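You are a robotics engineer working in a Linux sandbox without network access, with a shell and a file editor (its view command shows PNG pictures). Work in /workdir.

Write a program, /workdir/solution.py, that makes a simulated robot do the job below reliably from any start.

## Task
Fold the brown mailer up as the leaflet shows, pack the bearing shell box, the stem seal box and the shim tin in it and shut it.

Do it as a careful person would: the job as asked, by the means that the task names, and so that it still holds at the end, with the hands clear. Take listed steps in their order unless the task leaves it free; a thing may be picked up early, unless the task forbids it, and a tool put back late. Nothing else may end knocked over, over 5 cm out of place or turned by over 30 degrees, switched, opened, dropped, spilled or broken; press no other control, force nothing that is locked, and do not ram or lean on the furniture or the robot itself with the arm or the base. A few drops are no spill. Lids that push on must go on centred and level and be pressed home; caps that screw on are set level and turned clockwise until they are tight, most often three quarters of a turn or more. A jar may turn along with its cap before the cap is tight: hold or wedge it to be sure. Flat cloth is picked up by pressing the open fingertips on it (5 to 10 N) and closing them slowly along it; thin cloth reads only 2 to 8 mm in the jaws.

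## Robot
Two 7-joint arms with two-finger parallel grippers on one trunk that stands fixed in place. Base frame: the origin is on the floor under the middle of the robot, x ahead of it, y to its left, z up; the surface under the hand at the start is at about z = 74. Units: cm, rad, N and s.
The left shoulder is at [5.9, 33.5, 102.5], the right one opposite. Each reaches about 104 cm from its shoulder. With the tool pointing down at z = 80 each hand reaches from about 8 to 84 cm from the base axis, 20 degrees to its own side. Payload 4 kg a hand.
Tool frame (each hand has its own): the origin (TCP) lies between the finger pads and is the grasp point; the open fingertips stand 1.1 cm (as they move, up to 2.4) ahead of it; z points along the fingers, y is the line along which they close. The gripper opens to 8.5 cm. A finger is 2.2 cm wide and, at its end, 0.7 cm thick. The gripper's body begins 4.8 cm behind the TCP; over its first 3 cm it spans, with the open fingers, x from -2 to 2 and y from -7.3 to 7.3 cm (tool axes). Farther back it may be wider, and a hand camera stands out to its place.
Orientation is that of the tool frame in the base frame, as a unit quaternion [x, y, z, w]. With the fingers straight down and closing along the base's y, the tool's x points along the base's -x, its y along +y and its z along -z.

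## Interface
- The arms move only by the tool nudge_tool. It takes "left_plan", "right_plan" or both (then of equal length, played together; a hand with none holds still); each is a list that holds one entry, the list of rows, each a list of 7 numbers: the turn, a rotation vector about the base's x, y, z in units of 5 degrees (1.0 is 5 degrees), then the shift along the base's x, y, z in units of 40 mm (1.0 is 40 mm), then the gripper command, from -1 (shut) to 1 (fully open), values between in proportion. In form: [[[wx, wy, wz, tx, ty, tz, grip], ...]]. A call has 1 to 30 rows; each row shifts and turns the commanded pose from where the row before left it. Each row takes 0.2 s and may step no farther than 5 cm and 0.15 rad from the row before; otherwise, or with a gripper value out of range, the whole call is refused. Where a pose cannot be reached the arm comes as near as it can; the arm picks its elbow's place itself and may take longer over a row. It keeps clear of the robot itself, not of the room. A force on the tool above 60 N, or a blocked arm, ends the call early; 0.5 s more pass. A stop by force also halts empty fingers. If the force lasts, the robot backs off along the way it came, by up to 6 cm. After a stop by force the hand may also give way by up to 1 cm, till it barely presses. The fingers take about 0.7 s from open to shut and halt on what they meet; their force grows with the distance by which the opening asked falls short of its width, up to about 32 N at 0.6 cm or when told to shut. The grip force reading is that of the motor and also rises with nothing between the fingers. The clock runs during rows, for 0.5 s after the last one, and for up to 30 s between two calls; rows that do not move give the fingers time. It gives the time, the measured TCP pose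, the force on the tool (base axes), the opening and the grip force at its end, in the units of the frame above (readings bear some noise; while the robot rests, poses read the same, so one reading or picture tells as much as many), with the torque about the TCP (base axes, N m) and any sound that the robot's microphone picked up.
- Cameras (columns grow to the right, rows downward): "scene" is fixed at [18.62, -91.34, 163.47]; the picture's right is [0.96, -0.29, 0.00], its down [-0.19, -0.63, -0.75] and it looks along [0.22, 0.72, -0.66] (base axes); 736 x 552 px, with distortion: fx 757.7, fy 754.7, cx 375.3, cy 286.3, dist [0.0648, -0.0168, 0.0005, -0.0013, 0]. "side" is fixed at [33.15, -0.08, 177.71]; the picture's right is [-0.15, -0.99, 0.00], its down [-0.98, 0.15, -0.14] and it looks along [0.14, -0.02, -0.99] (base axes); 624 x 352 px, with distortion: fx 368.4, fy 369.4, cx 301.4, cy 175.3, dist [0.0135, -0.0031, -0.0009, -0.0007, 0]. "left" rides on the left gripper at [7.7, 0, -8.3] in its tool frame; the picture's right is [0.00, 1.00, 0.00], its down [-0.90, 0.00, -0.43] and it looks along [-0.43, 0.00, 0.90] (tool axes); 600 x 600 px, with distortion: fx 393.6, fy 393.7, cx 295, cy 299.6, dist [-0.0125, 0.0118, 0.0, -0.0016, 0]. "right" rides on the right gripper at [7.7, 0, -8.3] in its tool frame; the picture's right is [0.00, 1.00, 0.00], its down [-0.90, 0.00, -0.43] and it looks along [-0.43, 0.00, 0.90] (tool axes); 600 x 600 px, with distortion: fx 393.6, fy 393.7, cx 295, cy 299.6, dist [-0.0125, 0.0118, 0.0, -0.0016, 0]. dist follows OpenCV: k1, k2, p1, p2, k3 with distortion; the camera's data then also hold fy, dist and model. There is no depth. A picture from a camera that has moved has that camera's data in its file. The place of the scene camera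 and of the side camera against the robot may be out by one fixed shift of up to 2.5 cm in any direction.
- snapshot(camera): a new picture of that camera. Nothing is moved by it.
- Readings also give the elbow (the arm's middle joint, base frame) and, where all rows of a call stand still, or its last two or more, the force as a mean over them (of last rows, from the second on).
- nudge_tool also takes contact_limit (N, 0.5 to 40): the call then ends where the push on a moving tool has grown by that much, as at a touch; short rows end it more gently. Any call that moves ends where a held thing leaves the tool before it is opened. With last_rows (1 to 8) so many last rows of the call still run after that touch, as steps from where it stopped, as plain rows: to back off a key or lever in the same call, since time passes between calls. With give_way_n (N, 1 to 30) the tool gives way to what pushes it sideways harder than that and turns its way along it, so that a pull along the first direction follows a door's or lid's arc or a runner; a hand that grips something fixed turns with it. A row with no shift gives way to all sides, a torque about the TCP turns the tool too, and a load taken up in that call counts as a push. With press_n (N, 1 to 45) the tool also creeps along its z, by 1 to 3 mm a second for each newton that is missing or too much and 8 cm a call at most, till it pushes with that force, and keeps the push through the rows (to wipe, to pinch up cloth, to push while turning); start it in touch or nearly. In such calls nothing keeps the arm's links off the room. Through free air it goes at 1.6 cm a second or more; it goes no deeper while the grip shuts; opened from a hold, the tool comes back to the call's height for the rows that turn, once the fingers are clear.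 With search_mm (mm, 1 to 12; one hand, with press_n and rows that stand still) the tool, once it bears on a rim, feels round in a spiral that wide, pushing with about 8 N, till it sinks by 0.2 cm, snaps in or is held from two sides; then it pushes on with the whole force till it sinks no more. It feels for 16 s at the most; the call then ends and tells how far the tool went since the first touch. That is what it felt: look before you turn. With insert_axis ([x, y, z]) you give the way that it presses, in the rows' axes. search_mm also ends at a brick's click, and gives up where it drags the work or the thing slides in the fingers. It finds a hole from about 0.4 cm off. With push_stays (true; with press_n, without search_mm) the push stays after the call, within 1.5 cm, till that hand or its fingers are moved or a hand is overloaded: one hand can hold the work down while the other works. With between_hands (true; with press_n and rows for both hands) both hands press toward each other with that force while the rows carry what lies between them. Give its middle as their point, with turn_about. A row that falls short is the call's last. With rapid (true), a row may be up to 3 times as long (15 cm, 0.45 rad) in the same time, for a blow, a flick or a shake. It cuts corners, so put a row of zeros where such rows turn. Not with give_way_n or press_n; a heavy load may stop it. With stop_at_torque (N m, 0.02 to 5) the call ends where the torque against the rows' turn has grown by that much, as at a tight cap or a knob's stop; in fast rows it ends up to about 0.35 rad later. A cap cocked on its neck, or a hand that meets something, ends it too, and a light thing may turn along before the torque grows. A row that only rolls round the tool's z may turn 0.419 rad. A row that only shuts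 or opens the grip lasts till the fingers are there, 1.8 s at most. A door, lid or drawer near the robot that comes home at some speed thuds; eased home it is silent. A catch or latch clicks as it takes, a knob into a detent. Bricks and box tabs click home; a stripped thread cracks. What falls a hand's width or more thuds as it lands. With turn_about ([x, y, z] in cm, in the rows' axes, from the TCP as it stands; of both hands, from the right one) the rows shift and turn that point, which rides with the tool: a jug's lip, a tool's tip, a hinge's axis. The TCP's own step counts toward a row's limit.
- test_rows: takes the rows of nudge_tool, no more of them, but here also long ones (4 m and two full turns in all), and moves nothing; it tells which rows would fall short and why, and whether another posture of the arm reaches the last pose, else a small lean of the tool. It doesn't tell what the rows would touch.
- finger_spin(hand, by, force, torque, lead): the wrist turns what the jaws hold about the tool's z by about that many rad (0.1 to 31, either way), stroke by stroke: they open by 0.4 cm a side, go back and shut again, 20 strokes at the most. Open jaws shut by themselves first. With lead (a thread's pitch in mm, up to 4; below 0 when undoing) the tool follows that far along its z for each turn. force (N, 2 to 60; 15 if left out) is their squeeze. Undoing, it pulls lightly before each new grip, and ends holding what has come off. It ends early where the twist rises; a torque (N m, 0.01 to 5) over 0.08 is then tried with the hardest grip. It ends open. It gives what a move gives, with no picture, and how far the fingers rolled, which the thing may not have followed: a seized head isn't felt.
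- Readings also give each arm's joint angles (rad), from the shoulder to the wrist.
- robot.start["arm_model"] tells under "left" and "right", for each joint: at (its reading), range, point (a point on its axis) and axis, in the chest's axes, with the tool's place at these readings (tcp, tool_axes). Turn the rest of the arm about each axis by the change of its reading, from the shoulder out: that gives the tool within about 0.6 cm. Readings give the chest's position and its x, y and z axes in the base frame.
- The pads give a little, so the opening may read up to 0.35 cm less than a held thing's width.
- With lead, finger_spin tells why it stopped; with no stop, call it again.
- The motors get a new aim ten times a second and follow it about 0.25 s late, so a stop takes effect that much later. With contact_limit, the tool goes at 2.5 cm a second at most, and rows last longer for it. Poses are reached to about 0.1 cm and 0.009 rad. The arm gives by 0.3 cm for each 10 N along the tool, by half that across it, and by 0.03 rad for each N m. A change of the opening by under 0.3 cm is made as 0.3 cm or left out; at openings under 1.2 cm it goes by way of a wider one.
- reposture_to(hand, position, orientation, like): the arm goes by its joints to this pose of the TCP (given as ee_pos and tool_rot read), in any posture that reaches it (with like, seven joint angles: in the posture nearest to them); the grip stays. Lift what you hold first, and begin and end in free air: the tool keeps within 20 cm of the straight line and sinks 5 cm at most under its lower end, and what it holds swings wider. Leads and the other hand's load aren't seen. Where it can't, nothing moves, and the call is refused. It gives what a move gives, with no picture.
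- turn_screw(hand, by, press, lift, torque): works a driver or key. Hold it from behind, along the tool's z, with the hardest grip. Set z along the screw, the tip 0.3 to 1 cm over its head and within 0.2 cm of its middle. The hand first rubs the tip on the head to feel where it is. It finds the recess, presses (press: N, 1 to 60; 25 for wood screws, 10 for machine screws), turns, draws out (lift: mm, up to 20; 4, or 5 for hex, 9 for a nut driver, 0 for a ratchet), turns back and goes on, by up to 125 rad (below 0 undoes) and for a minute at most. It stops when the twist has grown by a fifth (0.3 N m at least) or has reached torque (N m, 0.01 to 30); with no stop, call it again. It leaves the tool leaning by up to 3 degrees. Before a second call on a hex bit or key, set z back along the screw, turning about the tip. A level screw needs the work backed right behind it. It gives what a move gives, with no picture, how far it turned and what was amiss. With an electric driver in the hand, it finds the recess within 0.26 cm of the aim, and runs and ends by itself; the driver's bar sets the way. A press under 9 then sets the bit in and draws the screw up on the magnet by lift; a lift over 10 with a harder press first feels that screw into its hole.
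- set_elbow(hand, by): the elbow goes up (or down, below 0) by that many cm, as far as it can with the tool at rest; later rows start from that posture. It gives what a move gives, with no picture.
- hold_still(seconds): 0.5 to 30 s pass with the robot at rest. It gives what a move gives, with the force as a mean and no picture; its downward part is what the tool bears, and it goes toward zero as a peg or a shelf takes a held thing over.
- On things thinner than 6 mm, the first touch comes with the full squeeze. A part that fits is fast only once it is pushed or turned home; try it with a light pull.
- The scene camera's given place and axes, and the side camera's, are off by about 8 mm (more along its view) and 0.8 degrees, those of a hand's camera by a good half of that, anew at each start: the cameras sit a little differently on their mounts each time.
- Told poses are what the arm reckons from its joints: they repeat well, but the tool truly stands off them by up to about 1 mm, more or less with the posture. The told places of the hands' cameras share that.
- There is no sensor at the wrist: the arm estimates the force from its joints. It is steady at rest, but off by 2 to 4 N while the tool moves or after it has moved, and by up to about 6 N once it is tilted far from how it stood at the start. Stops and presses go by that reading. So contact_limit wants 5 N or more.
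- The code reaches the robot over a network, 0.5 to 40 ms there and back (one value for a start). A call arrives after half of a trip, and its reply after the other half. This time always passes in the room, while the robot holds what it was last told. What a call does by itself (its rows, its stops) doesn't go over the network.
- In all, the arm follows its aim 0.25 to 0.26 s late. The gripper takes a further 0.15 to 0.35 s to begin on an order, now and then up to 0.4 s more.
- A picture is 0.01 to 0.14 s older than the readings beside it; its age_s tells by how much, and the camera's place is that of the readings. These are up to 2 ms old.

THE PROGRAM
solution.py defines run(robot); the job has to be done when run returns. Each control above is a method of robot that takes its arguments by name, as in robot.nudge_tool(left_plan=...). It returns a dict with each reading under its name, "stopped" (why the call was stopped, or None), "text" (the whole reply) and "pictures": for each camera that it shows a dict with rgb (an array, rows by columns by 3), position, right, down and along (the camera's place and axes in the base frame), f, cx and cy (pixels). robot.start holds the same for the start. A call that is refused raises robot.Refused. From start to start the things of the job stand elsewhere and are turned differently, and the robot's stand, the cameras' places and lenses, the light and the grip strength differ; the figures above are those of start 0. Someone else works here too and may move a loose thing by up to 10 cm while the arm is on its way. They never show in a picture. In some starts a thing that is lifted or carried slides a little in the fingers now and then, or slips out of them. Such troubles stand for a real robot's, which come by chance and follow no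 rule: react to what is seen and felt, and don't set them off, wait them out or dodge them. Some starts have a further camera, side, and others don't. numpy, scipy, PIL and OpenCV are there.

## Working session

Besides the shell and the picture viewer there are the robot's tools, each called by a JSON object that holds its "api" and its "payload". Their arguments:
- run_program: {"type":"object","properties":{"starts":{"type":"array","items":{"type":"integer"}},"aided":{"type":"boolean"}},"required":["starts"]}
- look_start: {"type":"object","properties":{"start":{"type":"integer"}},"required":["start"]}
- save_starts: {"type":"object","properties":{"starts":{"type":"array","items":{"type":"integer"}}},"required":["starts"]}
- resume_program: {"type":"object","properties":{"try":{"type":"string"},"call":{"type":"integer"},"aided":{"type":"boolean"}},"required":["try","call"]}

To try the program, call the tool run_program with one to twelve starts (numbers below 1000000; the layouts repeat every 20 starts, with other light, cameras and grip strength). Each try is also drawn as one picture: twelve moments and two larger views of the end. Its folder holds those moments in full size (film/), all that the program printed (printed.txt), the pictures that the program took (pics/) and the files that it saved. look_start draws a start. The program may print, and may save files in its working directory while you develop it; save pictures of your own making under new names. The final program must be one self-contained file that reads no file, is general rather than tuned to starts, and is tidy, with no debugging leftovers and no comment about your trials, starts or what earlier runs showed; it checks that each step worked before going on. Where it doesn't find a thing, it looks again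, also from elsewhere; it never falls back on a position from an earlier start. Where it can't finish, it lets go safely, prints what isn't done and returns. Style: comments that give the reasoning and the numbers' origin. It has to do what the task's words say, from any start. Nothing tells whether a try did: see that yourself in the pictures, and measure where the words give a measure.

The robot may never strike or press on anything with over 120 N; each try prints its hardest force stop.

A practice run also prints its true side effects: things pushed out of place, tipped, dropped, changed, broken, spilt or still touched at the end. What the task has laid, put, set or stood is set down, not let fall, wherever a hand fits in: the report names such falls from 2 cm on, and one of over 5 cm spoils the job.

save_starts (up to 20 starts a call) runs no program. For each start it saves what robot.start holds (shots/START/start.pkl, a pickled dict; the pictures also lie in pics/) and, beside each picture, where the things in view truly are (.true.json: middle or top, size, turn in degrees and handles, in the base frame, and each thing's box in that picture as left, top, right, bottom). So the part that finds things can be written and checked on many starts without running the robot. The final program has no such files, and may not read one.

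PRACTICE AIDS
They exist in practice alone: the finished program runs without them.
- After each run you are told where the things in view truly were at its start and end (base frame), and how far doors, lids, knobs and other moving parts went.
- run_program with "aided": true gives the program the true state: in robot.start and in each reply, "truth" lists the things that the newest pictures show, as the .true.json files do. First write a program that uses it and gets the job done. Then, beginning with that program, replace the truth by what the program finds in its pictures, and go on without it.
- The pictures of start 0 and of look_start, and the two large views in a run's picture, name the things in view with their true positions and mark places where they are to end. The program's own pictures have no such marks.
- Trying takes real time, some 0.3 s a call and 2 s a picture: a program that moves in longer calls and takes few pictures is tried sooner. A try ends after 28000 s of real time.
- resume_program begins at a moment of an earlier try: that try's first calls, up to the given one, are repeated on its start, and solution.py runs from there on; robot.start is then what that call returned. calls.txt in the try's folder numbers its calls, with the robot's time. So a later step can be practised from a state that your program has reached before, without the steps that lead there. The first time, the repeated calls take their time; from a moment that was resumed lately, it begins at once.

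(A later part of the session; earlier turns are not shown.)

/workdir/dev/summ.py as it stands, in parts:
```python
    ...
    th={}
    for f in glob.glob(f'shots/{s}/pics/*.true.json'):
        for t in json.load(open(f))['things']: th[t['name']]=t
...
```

View /workdir/dev/scenes0.png

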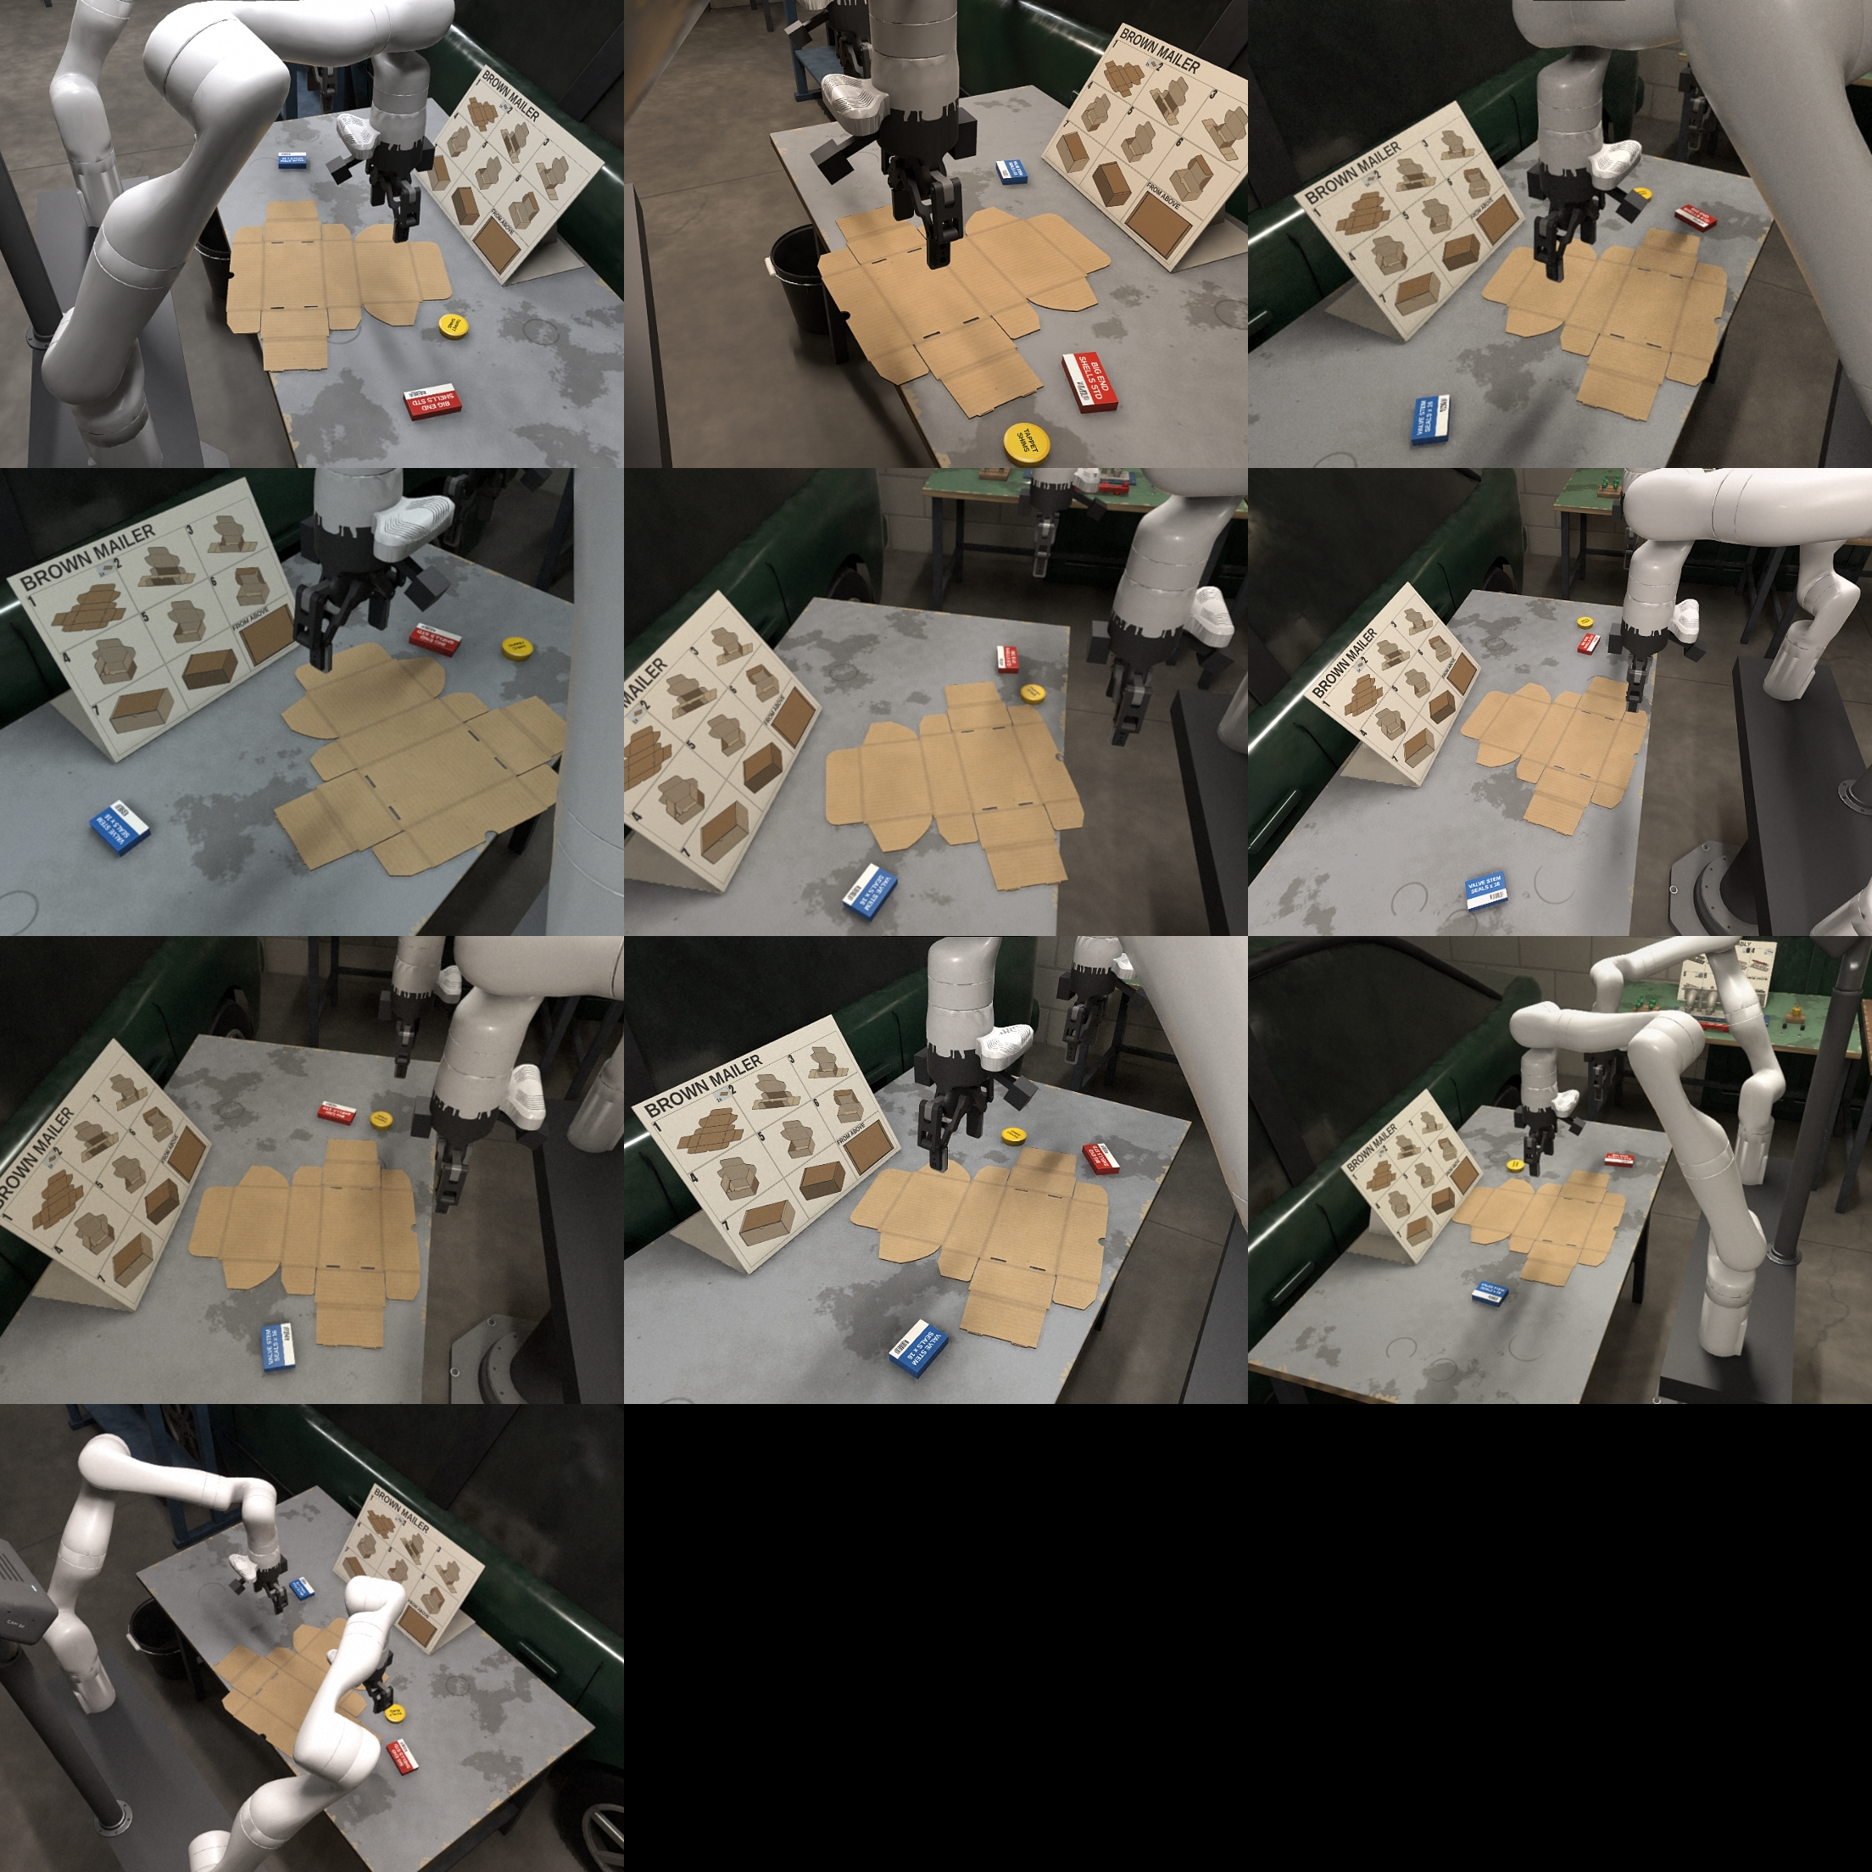

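View /workdir/dev/scenes1.png

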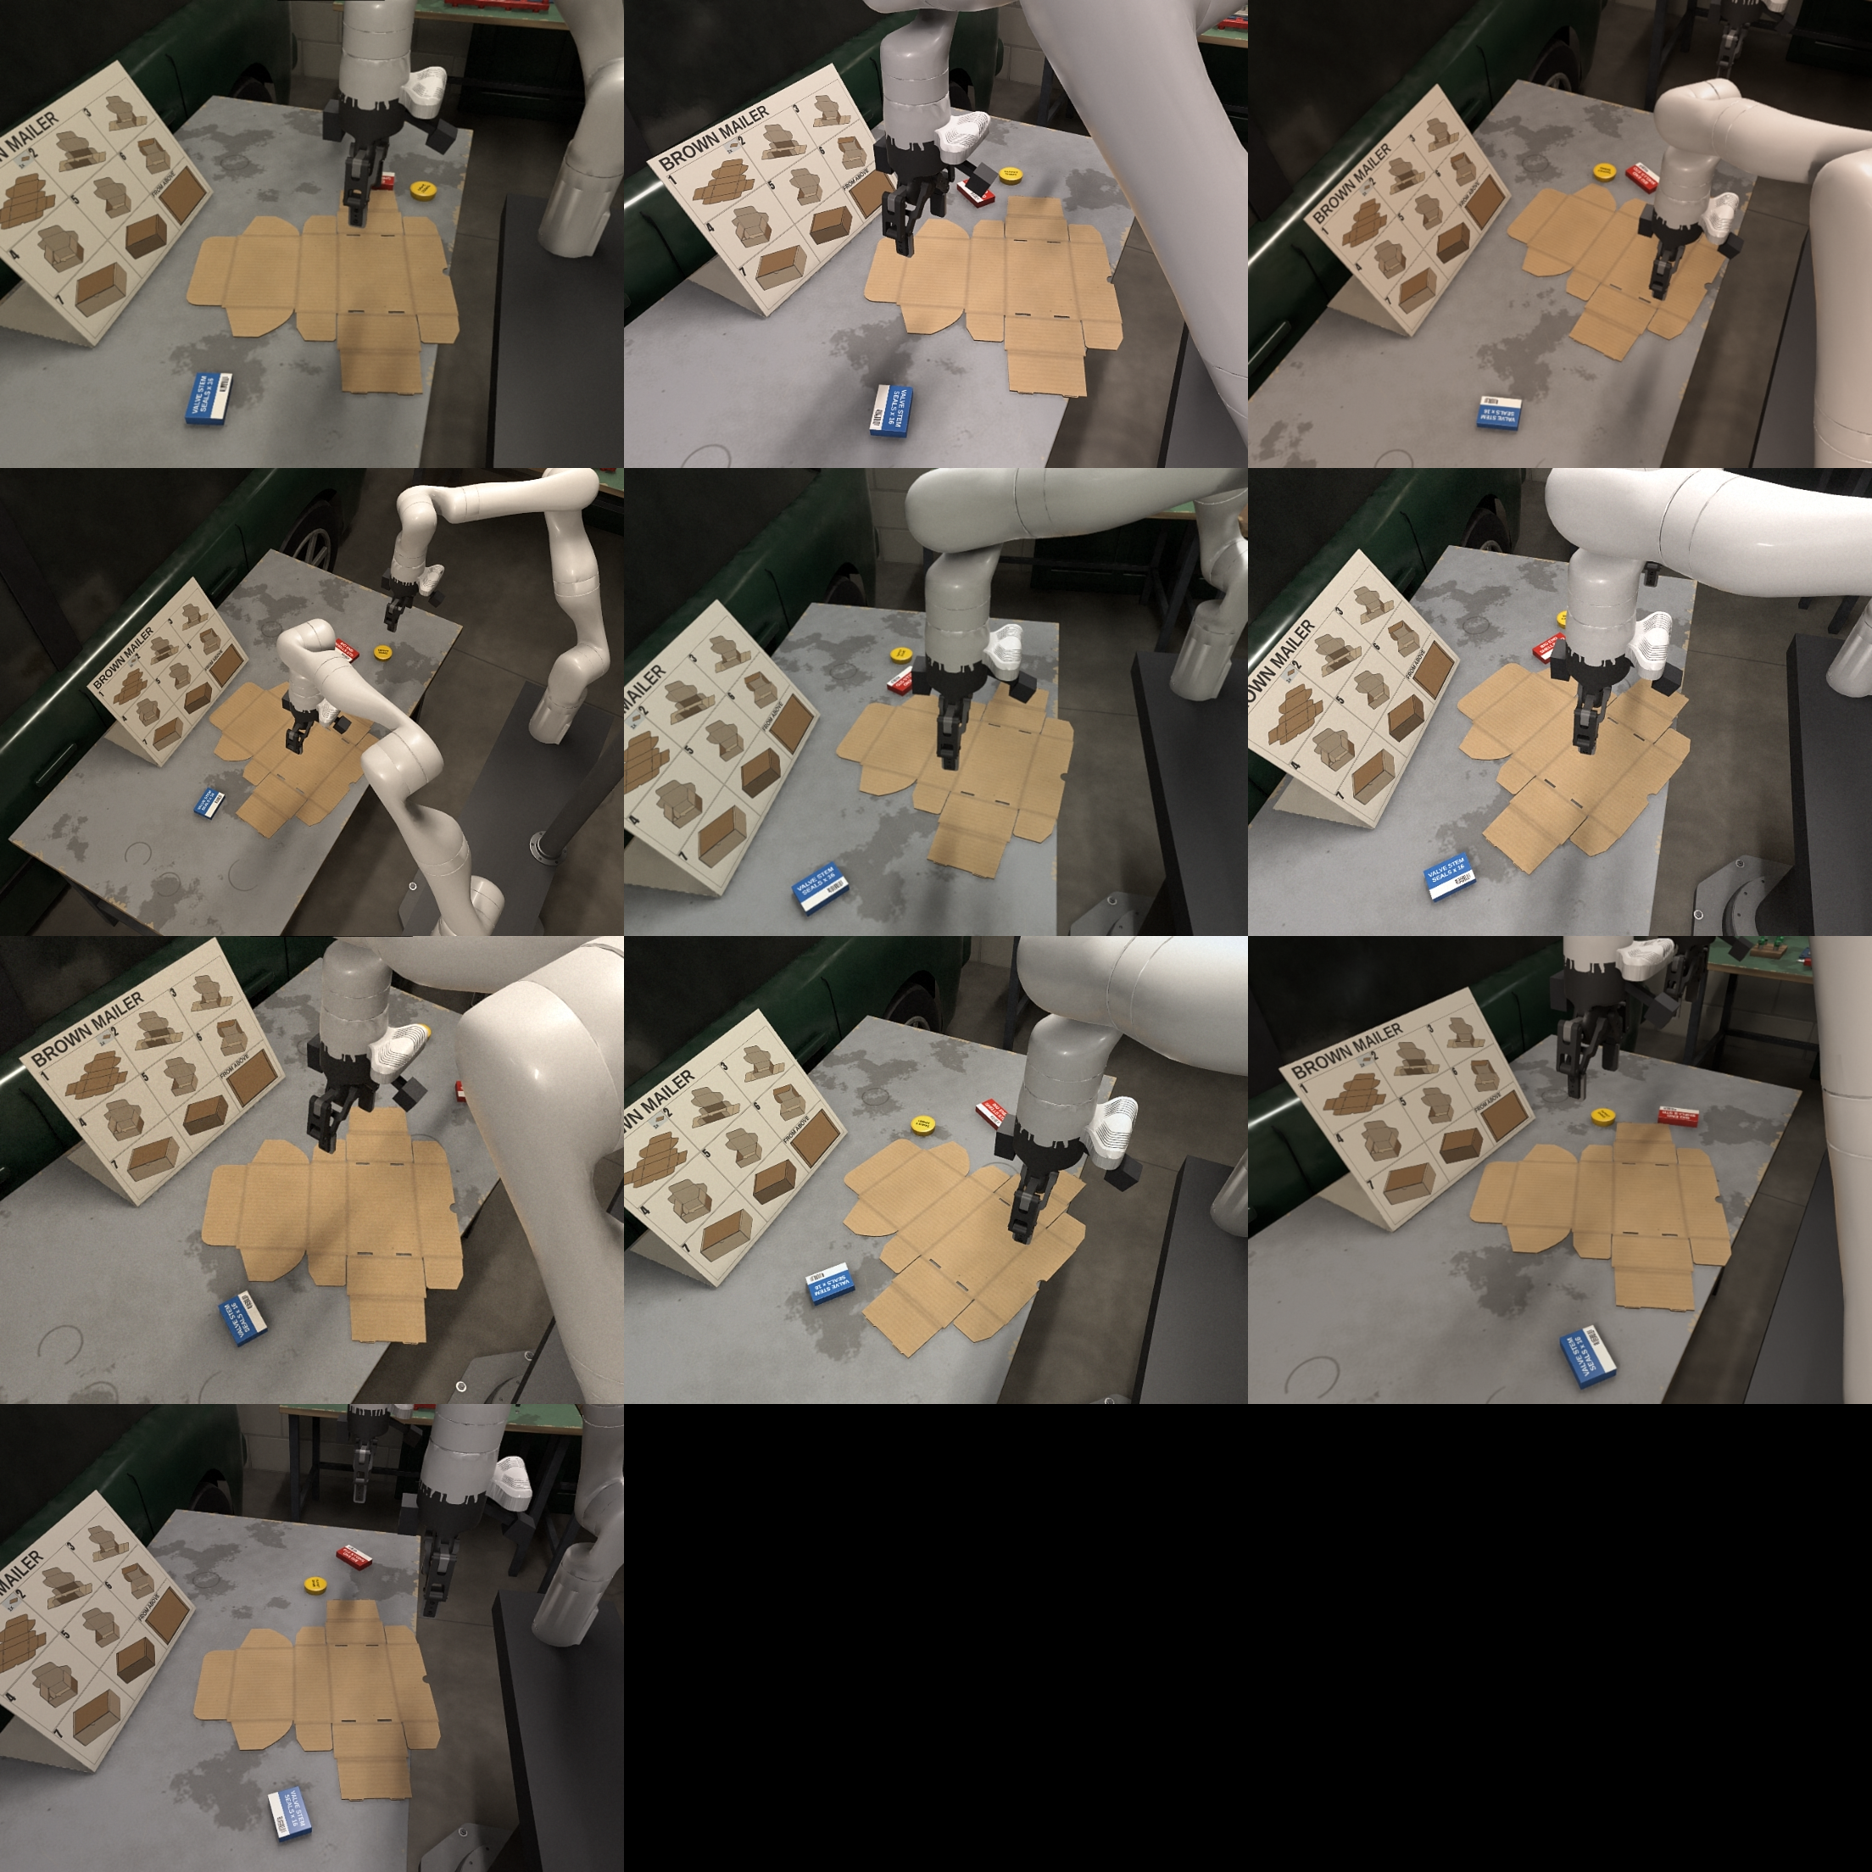

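```bash
cd /workdir; cat > dev/lib0.py <<'E'
import numpy as np, json, pickle
from scipy.spatial.transform import Rotation as Rot
from PIL import Image

def Rdown(yaw=0.0):
    return Rot.from_euler('z',yaw,degrees=True).as_matrix()@np.diag([-1.,1,-1])

class Bot:
    def __init__(s,robot):
        s.r=robot; s.last=robot.start
        s.p={h:np.array(s.last[h+'_ee_pos'],float) for h in('left','right')}
        s.R={h:Rot.from_quat(s.last[h+'_tool_rot']).as_matrix() for h in('left','right')}
        s.g={h:1.0 for h in('left','right')}
    def rows(s,h,p,R,g,n):
        w=Rot.from_matrix(R@s.R[h].T).as_rotvec()
        d=np.array(p)-s.p[h]
        return [[*map(float,np.degrees(w)/5/n),*map(float,d/4/n),float(g)] for _ in range(n)]
    def go(s,h,p=None,R=None,g=None,step=3.0,**kw):
        p=s.p[h] if p is None else np.array(p,float); R=s.R[h] if R is None else R; g=s.g[h] if g is None else g
        w=np.linalg.norm(Rot.from_matrix(R@s.R[h].T).as_rotvec())
        n=max(1,int(np.ceil(max(np.linalg.norm(p-s.p[h])/step,w/0.13))))
        rows=s.rows(h,p,R,g,n)
        for i in range(0,n,30):
            s.last=s.r.nudge_tool(**{h+'_plan':[rows[i:i+30]]},**kw)
        s.p[h]=p;s.R[h]=R;s.g[h]=g
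        return s.last
E
cat dev/lib0.py > solution.py; cat >> solution.py <<'E'
import time
def run(robot):
    b=Bot(robot)
    print([m for m in dir(robot) if not m.startswith('_')])
    t=time.time()
    r=b.go('right',[45,-45,110]); print(r['text']); print(list(r), list(r['pictures']))
    out={}
    def snap(n,c='left'):
        r=robot.snapshot(camera=c); out[n]=r['pictures'][c]; out[n+'_truth']=r.get('truth')
        return r
    b.go('left',[38,5,110],Rdown(0)); print(snap('a')['text'])
    b.go('left',[32,2,100],Rdown(-15)); snap('b')
    b.go('left',[36,14,92],Rdown(-15)); snap('c')
    b.go('left',[50,10,92],Rdown(-15)); snap('d')
    Rt=Rot.from_euler('y',-25,degrees=True).as_matrix()@Rdown(0)
    b.go('left',[62,4,100],Rt); snap('e')
    b.go('left',[68,10,102],Rt); snap('f')
    b.go('left',[68,-2,102],Rt); snap('g')
    b.go('left',[64,4,93],Rt); snap('h')
    snap('s','scene');snap('t','side')
    pickle.dump(out,open('probe.pkl','wb'))
    print(time.time()-t)
E
```

```text
(no output)
```

{"api": "run_program", "payload": {"starts": [0], "aided": true}}

```text
start 0: the program ran to its end; ended at 15 s after 19 calls; force stops 0; side effects: none; picture: runs/002_start0/film.png
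truly, at the start (base frame, cm): brown mailer middle [40.8, 1.9, 74.1], turned -105.0 degrees; bearing shell box middle [54.2, -35.5, 74.8], turned 176.0 degrees; brown mailer inside top [41.2, 1.8, 74.3], turned -105.0 degrees; stem seal box middle [51.6, 41.5, 74.8], turned 164.0 degrees; shim tin middle [65.1, -21.5, 74.8], turned -136.0 degrees; brown mailer left wall top middle [45.2, 18.9, 74.1], turned to 0.0 degrees (shut 90.0, open 0.0); brown mailer left back ear middle [53.2, 11.9, 74.1], turned to 0.0 degrees (shut 90.0, open 0.0); brown mailer left inner wall middle [46.1, 22.5, 74.1], turned to 0.0 degrees (shut 90.0, open 0.0); brown mailer left outer wall middle [44.3, 15.3, 74.1], turned to 0.0 degrees (shut 90.0, open 0.0); brown mailer right back ear middle [46.7, -12.8, 74.1], turned to 0.0 degrees (shut 90.0, open 0.0); brown mailer right lid wing middle [56.3, -14.3, 74.1], turned to 0.0 degrees (shut 90.0, open 0.0); brown mailer left lid wing middle [62.2, 8.5, 74.1], turned to 0.0 degrees (shut 90.0, open 0.0); brown mailer right inner wall middle [35.4, -18.7, 74.1], turned to 0.0 degrees (shut 90.0, open 0.0); brown mailer right wall top middle [36.4, -15.1, 74.1], turned to 0.0 degrees (shut 90.0, open 0.0); brown mailer left front ear middle [34.8, 16.6, 74.1], turned to -0.0 degrees (shut 90.0, open 0.0); brown mailer right outer wall middle [37.3, -11.4, 74.1], turned to 0.0 degrees (shut 90.0, open 0.0)
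truly, at the end (base frame, cm): brown mailer middle [40.8, 1.9, 74.1], turned -105.0 degrees; bearing shell box middle [54.2, -35.5, 74.8], turned 176.0 degrees; brown mailer inside top [41.2, 1.8, 74.3], turned -105.0 degrees; stem seal box middle [51.6, 41.5, 74.8], turned 164.0 degrees; shim tin middle [65.1, -21.5, 74.8], turned -136.0 degrees; brown mailer left lid wing middle [62.2, 8.5, 74.1], turned to 0.0 degrees (shut 90.0, open 0.0); brown mailer lid middle [59.2, -2.9, 74.1], turned to -0.0 degrees (shut 90.0, open 0.0); brown mailer tuck flap middle [68.0, -5.2, 74.1], turned to -0.0 degrees (shut 90.0, open 0.0); brown mailer left back ear middle [53.2, 11.9, 74.1], turned to 0.0 degrees (shut 90.0, open 0.0); brown mailer back wall middle [50.1, -0.5, 74.1], turned to -0.0 degrees (shut 90.0, open 0.0); mailer leaflet middle [88.6, 7.2, 87.3], turned -89.0 degrees; brown mailer right lid wing middle [56.3, -14.3, 74.1], turned to 0.0 degrees (shut 90.0, open 0.0); brown mailer left outer wall middle [44.3, 15.3, 74.1], turned to 0.0 degrees (shut 90.0, open 0.0); brown mailer left wall top middle [45.2, 18.9, 74.1], turned to 0.0 degrees (shut 90.0, open 0.0); brown mailer right back ear middle [46.7, -12.8, 74.1], turned to 0.0 degrees (shut 90.0, open 0.0); brown mailer left inner wall middle [46.1, 22.5, 74.1], turned to 0.0 degrees (shut 90.0, open 0.0)
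truly, parts that move: brown mailer left wall top turns from 90 (shut) to 0 (open) degrees: 0 at the start, 0 to 0 on the way, 0 at the end; brown mailer left back ear turns from 90 (shut) to 0 (open) degrees: 0 at the start, 0 to 0 on the way, 0 at the end; brown mailer left inner wall turns from 90 (shut) to 0 (open) degrees: 0 at the start, 0 to 0 on the way, 0 at the end; brown mailer left outer wall turns from 90 (shut) to 0 (open) degrees: 0 at the start, 0 to 0 on the way, 0 at the end; brown mailer right back ear turns from 90 (shut) to 0 (open) degrees: 0 at the start, 0 to 0 on the way, 0 at the end; brown mailer right lid wing turns from 90 (shut) to 0 (open) degrees: 0 at the start, 0 to 0 on the way, 0 at the end; brown mailer left lid wing turns from 90 (shut) to 0 (open) degrees: 0 at the start, 0 to 0 on the way, 0 at the end; brown mailer right inner wall turns from 90 (shut) to 0 (open) degrees: 0 at the start, 0 to 0 on the way, 0 at the end
['Refused', 'start']
time_s: 2.2
left_ee_pos: [51.29, 17.99, 104.7]
left_tool_rot: [0.0, 1.0, 0.0, 0.001]
left_ft_force: [0.3, 0.5, 0.2]
left_ft_torque: [-0.11, 0.06, 0.01]
left_finger_gap: 8.51
left_finger_force: 0.0
left_joint angles: [-0.108, 0.499, -0.714, 1.319, 0.323, 1.436, 2.555]
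left_elbow: [25.61, 35.79, 139.59]
right_ee_pos: [45.0, -45.0, 110.07]
right_tool_rot: [0.0, 1.0, 0.003, 0.003]
right_ft_force: [0.3, 0.0, 0.3]
right_ft_torque: [-0.33, 0.14, -0.04]
right_finger_gap: 8.51
right_finger_force: 0.1
right_joint angles: [-1.08, 0.463, -1.243, 1.4, 0.433, 1.576, 3.021]
right_elbow: [13.69, -49.49, 140.39]
right joints allow a turn about the tool's z of: [6.283, -0.524]
chest position: [0.03, -0.0, 102.48]
chest axes: [[1.0, 0.0, 0.0], [0.0, 1.0, 0.0], [0.0, 0.0, 1.0]]
['stopped', 'text', 'time_s', 'left_ee_pos', 'left_tool_rot', 'left_ft_force', 'left_ft_torque', 'left_finger_gap', 'left_finger_force', 'left_joint angles', 'left_elbow', 'right_ee_pos', 'right_tool_rot', 'right_ft_force', 'right_ft_torque', 'right_finger_gap', 'right_finger_force', 'right_joint angles', 'right_elbow', "right joints allow a turn about the tool's z of", 'chest position', 'chest axes', 'truth', 'pictures'] []
taken
20.453123569488525
```

```bash
cd /workdir; ls -R runs/002_start0 | head -70; cat runs/002_start0/calls.txt | cut -c1-200; python3 -c "
import pickle
d=pickle.load(open('runs/002_start0/probe.pkl','rb'))
from PIL import Image
W=Image.new('RGB',(1800,1800))
for i,n in enumerate('abcdefgh'):
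    W.paste(Image.fromarray(d[n]['rgb']).rotate(180),((i%3)*600,(i//3)*600))
W.save('dev/a.png')
"
```

```text
runs/002_start0:
calls.txt
film
film.png
pics
printed.txt
probe.pkl
solution.py

runs/002_start0/film:
00_0s.png
01_0s.png
02_6s.png
03_6s.png
04_6s.png
05_11s.png
06_11s.png
07_15s.png
08_15s.png
09_15s.png
10_15s.png
11_15s.png

runs/002_start0/pics:
000_left.json
000_left.png
000_right.json
000_right.png
000_scene.json
000_scene.png
000_side.json
000_side.png
003_left.json
003_left.png
006_left.json
006_left.png
008_left.json
008_left.png
010_left.json
010_left.png
012_left.json
012_left.png
015_left.json
015_left.png
017_left.json
017_left.png
019_left.json
019_left.png
020_scene.json
020_scene.png
021_side.json
021_side.png
1 2.2 s nudge_tool
2 4.1 s nudge_tool
3 4.2 s snapshot
4 5.7 s nudge_tool
5 5.8 s snapshot
6 7.3 s nudge_tool
7 7.4 s snapshot
8 8.9 s nudge_tool
9 9.0 s snapshot
10 10.7 s nudge_tool
11 10.8 s snapshot
12 11.9 s nudge_tool
13 11.9 s snapshot
14 13.3 s nudge_tool
15 13.3 s snapshot
16 14.7 s nudge_tool
17 14.8 s snapshot
18 14.8 s snapshot
19 14.9 s snapshot
```

View /workdir/dev/a.png

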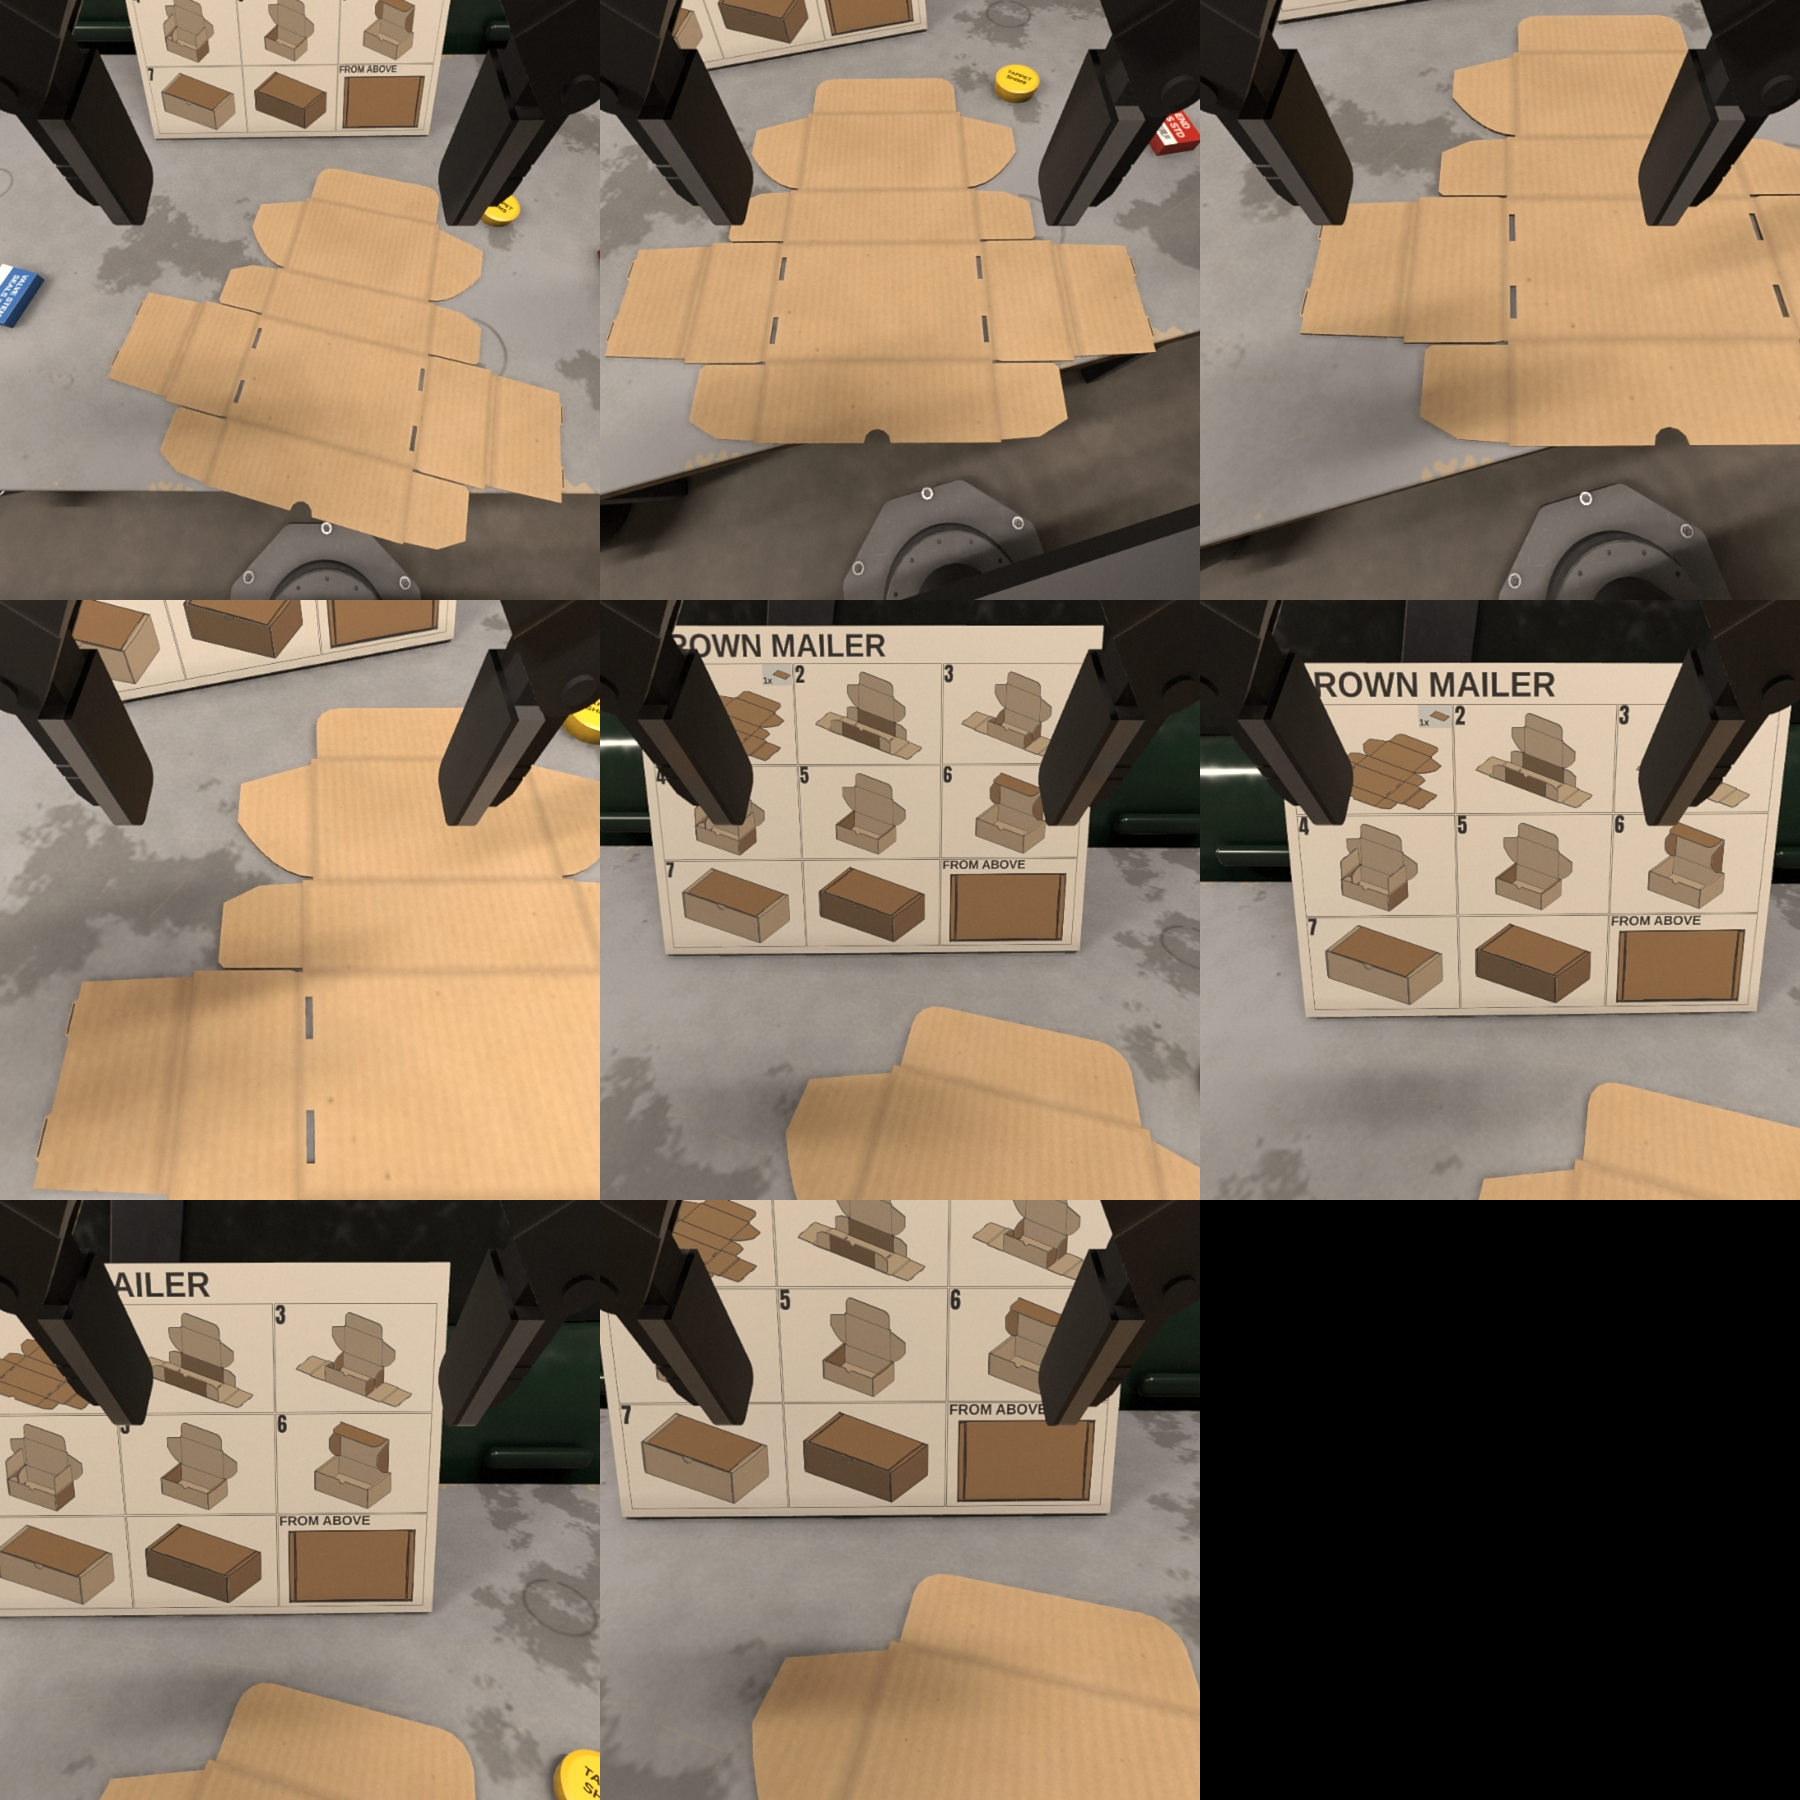

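```bash
cd /workdir; cat > dev/ortho.py <<'E'
import pickle,numpy as np,cv2,json,glob
from PIL import Image
d=pickle.load(open('runs/002_start0/probe.pkl','rb'))
im=Image.fromarray(d['f']['rgb']).rotate(180).crop((80,90,600,430)).resize((1560,1020),Image.LANCZOS); im.save('dev/a.png')
def proj(p,P):
    q=P-p['position']; x=q@p['right'];y=q@p['down'];z=q@p['along']
    x=x/z;y=y/z;k1,k2,p1,p2,k3=p['dist'];r2=x*x+y*y
    f=1+k1*r2+k2*r2*r2
    xd=x*f+2*p1*x*y+p2*(r2+2*x*x); yd=y*f+p1*(r2+2*y*y)+2*p2*x*y
    return p['f']*xd+p['cx'],p['fy']*yd+p['cy']
c=np.array([40.8,1.9,74.3]); a=np.radians(-14.6)
ex=np.array([np.cos(a),np.sin(a),0]);ey=np.array([-np.sin(a),np.cos(a),0])
S=30
X,Y=np.meshgrid(np.arange(34,-16,-1/S),np.arange(27,-27,-1/S),indexing='ij')
P=c+X[...,None]*ex+Y[...,None]*ey
u,v=proj(d['b'],P)
o=cv2.remap(d['b']['rgb'],u.astype('f4'),v.astype('f4'),cv2.INTER_CUBIC)
for x in range(-15,34,5):
    cv2.line(o,(0,(34-x)*S),(o.shape[1],(34-x)*S),(0,0,255),1);cv2.putText(o,str(x),(0,(34-x)*S),0,.6,(0,0,255),2)
for y in range(-25,27,5):
    cv2.line(o,((27-y)*S,0),((27-y)*S,o.shape[0]),(0,0,255),1);cv2.putText(o,str(y),((27-y)*S,20),0,.6,(0,0,255),2)
Image.fromarray(o).save('dev/b.png')
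# truth in local frame, averaged on starts
acc={}
for s in range(20):
    th={}
    for f in glob.glob(f'shots/{s}/pics/*.true.json'):
        for t in json.load(open(f))['things']: th[t['name']]=t
    m=th['brown mailer']; c=np.array(m['centre'])
    l=np.array(th['brown mailer left inner wall']['centre'])-np.array(th['brown mailer right inner wall']['centre'])
    ey=l/np.linalg.norm(l); ex=np.cross(ey,[0,0,1])
    R=np.array([ex,ey,[0,0,1]])
    for n,t in th.items():
        if 'moves' in t:
            acc.setdefault(n,[]).append(np.r_[R@(t['centre']-c),R@(t['pivot']-c),R@t['axis'],R@(t.get('handles',[c])[0]-c),t['shut_open']])
        if n=='mailer leaflet': print(s,t,R@(t['centre']-c))
np.set_printoptions(precision=2,suppress=True,linewidth=200)
for n in sorted(acc): print(n.ljust(32),len(acc[n]),np.mean(acc[n],0))
E
python3 dev/ortho.py
```

```text
brown mailer back wall           13 [ 9.62  0.02  0.    6.14  0.01  0.   -0.   -1.    0.    0.    0.    0.   90.    0.  ]
brown mailer front wall          11 [-9.58  0.03  0.   -6.16  0.01  0.    0.    1.    0.    0.    0.    0.   90.    0.  ]
brown mailer left back ear       17 [ 9.47 12.77  0.    9.67 10.01  0.    1.   -0.    0.    9.06 14.96  0.   90.    0.  ]
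brown mailer left front ear      15 [-9.47 12.78  0.   -9.67 10.01  0.    1.   -0.    0.   -9.07 14.97  0.   90.    0.  ]
brown mailer left inner wall     20 [-0.01 21.32  0.    0.   17.93  0.    1.   -0.    0.   -0.   23.95  0.   90.    0.  ]
brown mailer left lid wing       10 [19.08 11.78  0.   18.88  9.22  0.    1.   -0.    0.   20.3  14.4   0.   90.    0.  ]
brown mailer left outer wall     20 [-0.01 13.8   0.    0.01 10.34  0.    1.   -0.    0.    0.    0.    0.   90.    0.  ]
brown mailer left wall top       20 [-0.   17.61  0.   -0.   17.24  0.    1.   -0.    0.    0.    0.    0.   90.    0.  ]
brown mailer lid                 5 [19.02  0.01  0.   13.07 -0.01  0.   -0.   -1.    0.    0.    0.    0.   90.    0.  ]
brown mailer right back ear      13 [  9.44 -12.76   0.     9.67  -9.99   0.    -1.     0.     0.     9.05 -14.94   0.    90.     0.  ]
brown mailer right front ear     13 [ -9.5  -12.74   0.01  -9.69  -9.97   0.01  -1.     0.     0.    -9.09 -14.93   0.01  90.     0.  ]
brown mailer right inner wall    20 [ -0.01 -21.3    0.01  -0.01 -17.9    0.01  -1.     0.     0.    -0.01 -23.92   0.01  90.     0.  ]
brown mailer right lid wing      4 [ 19.06 -11.8    0.    18.85  -9.2    0.    -1.    -0.     0.    20.3  -14.42   0.    90.     0.  ]
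brown mailer right outer wall    18 [ -0.01 -13.79   0.    -0.   -10.31   0.    -1.     0.     0.     0.     0.     0.    90.     0.  ]
brown mailer right wall top      19 [ -0.01 -17.58   0.01  -0.01 -17.22   0.01  -1.     0.     0.     0.     0.     0.    90.     0.  ]
brown mailer tuck flap           2 [28.1  -0.03  0.   25.02 -0.04  0.   -0.   -1.    0.   30.42  0.01  0.   90.    0.  ]
```

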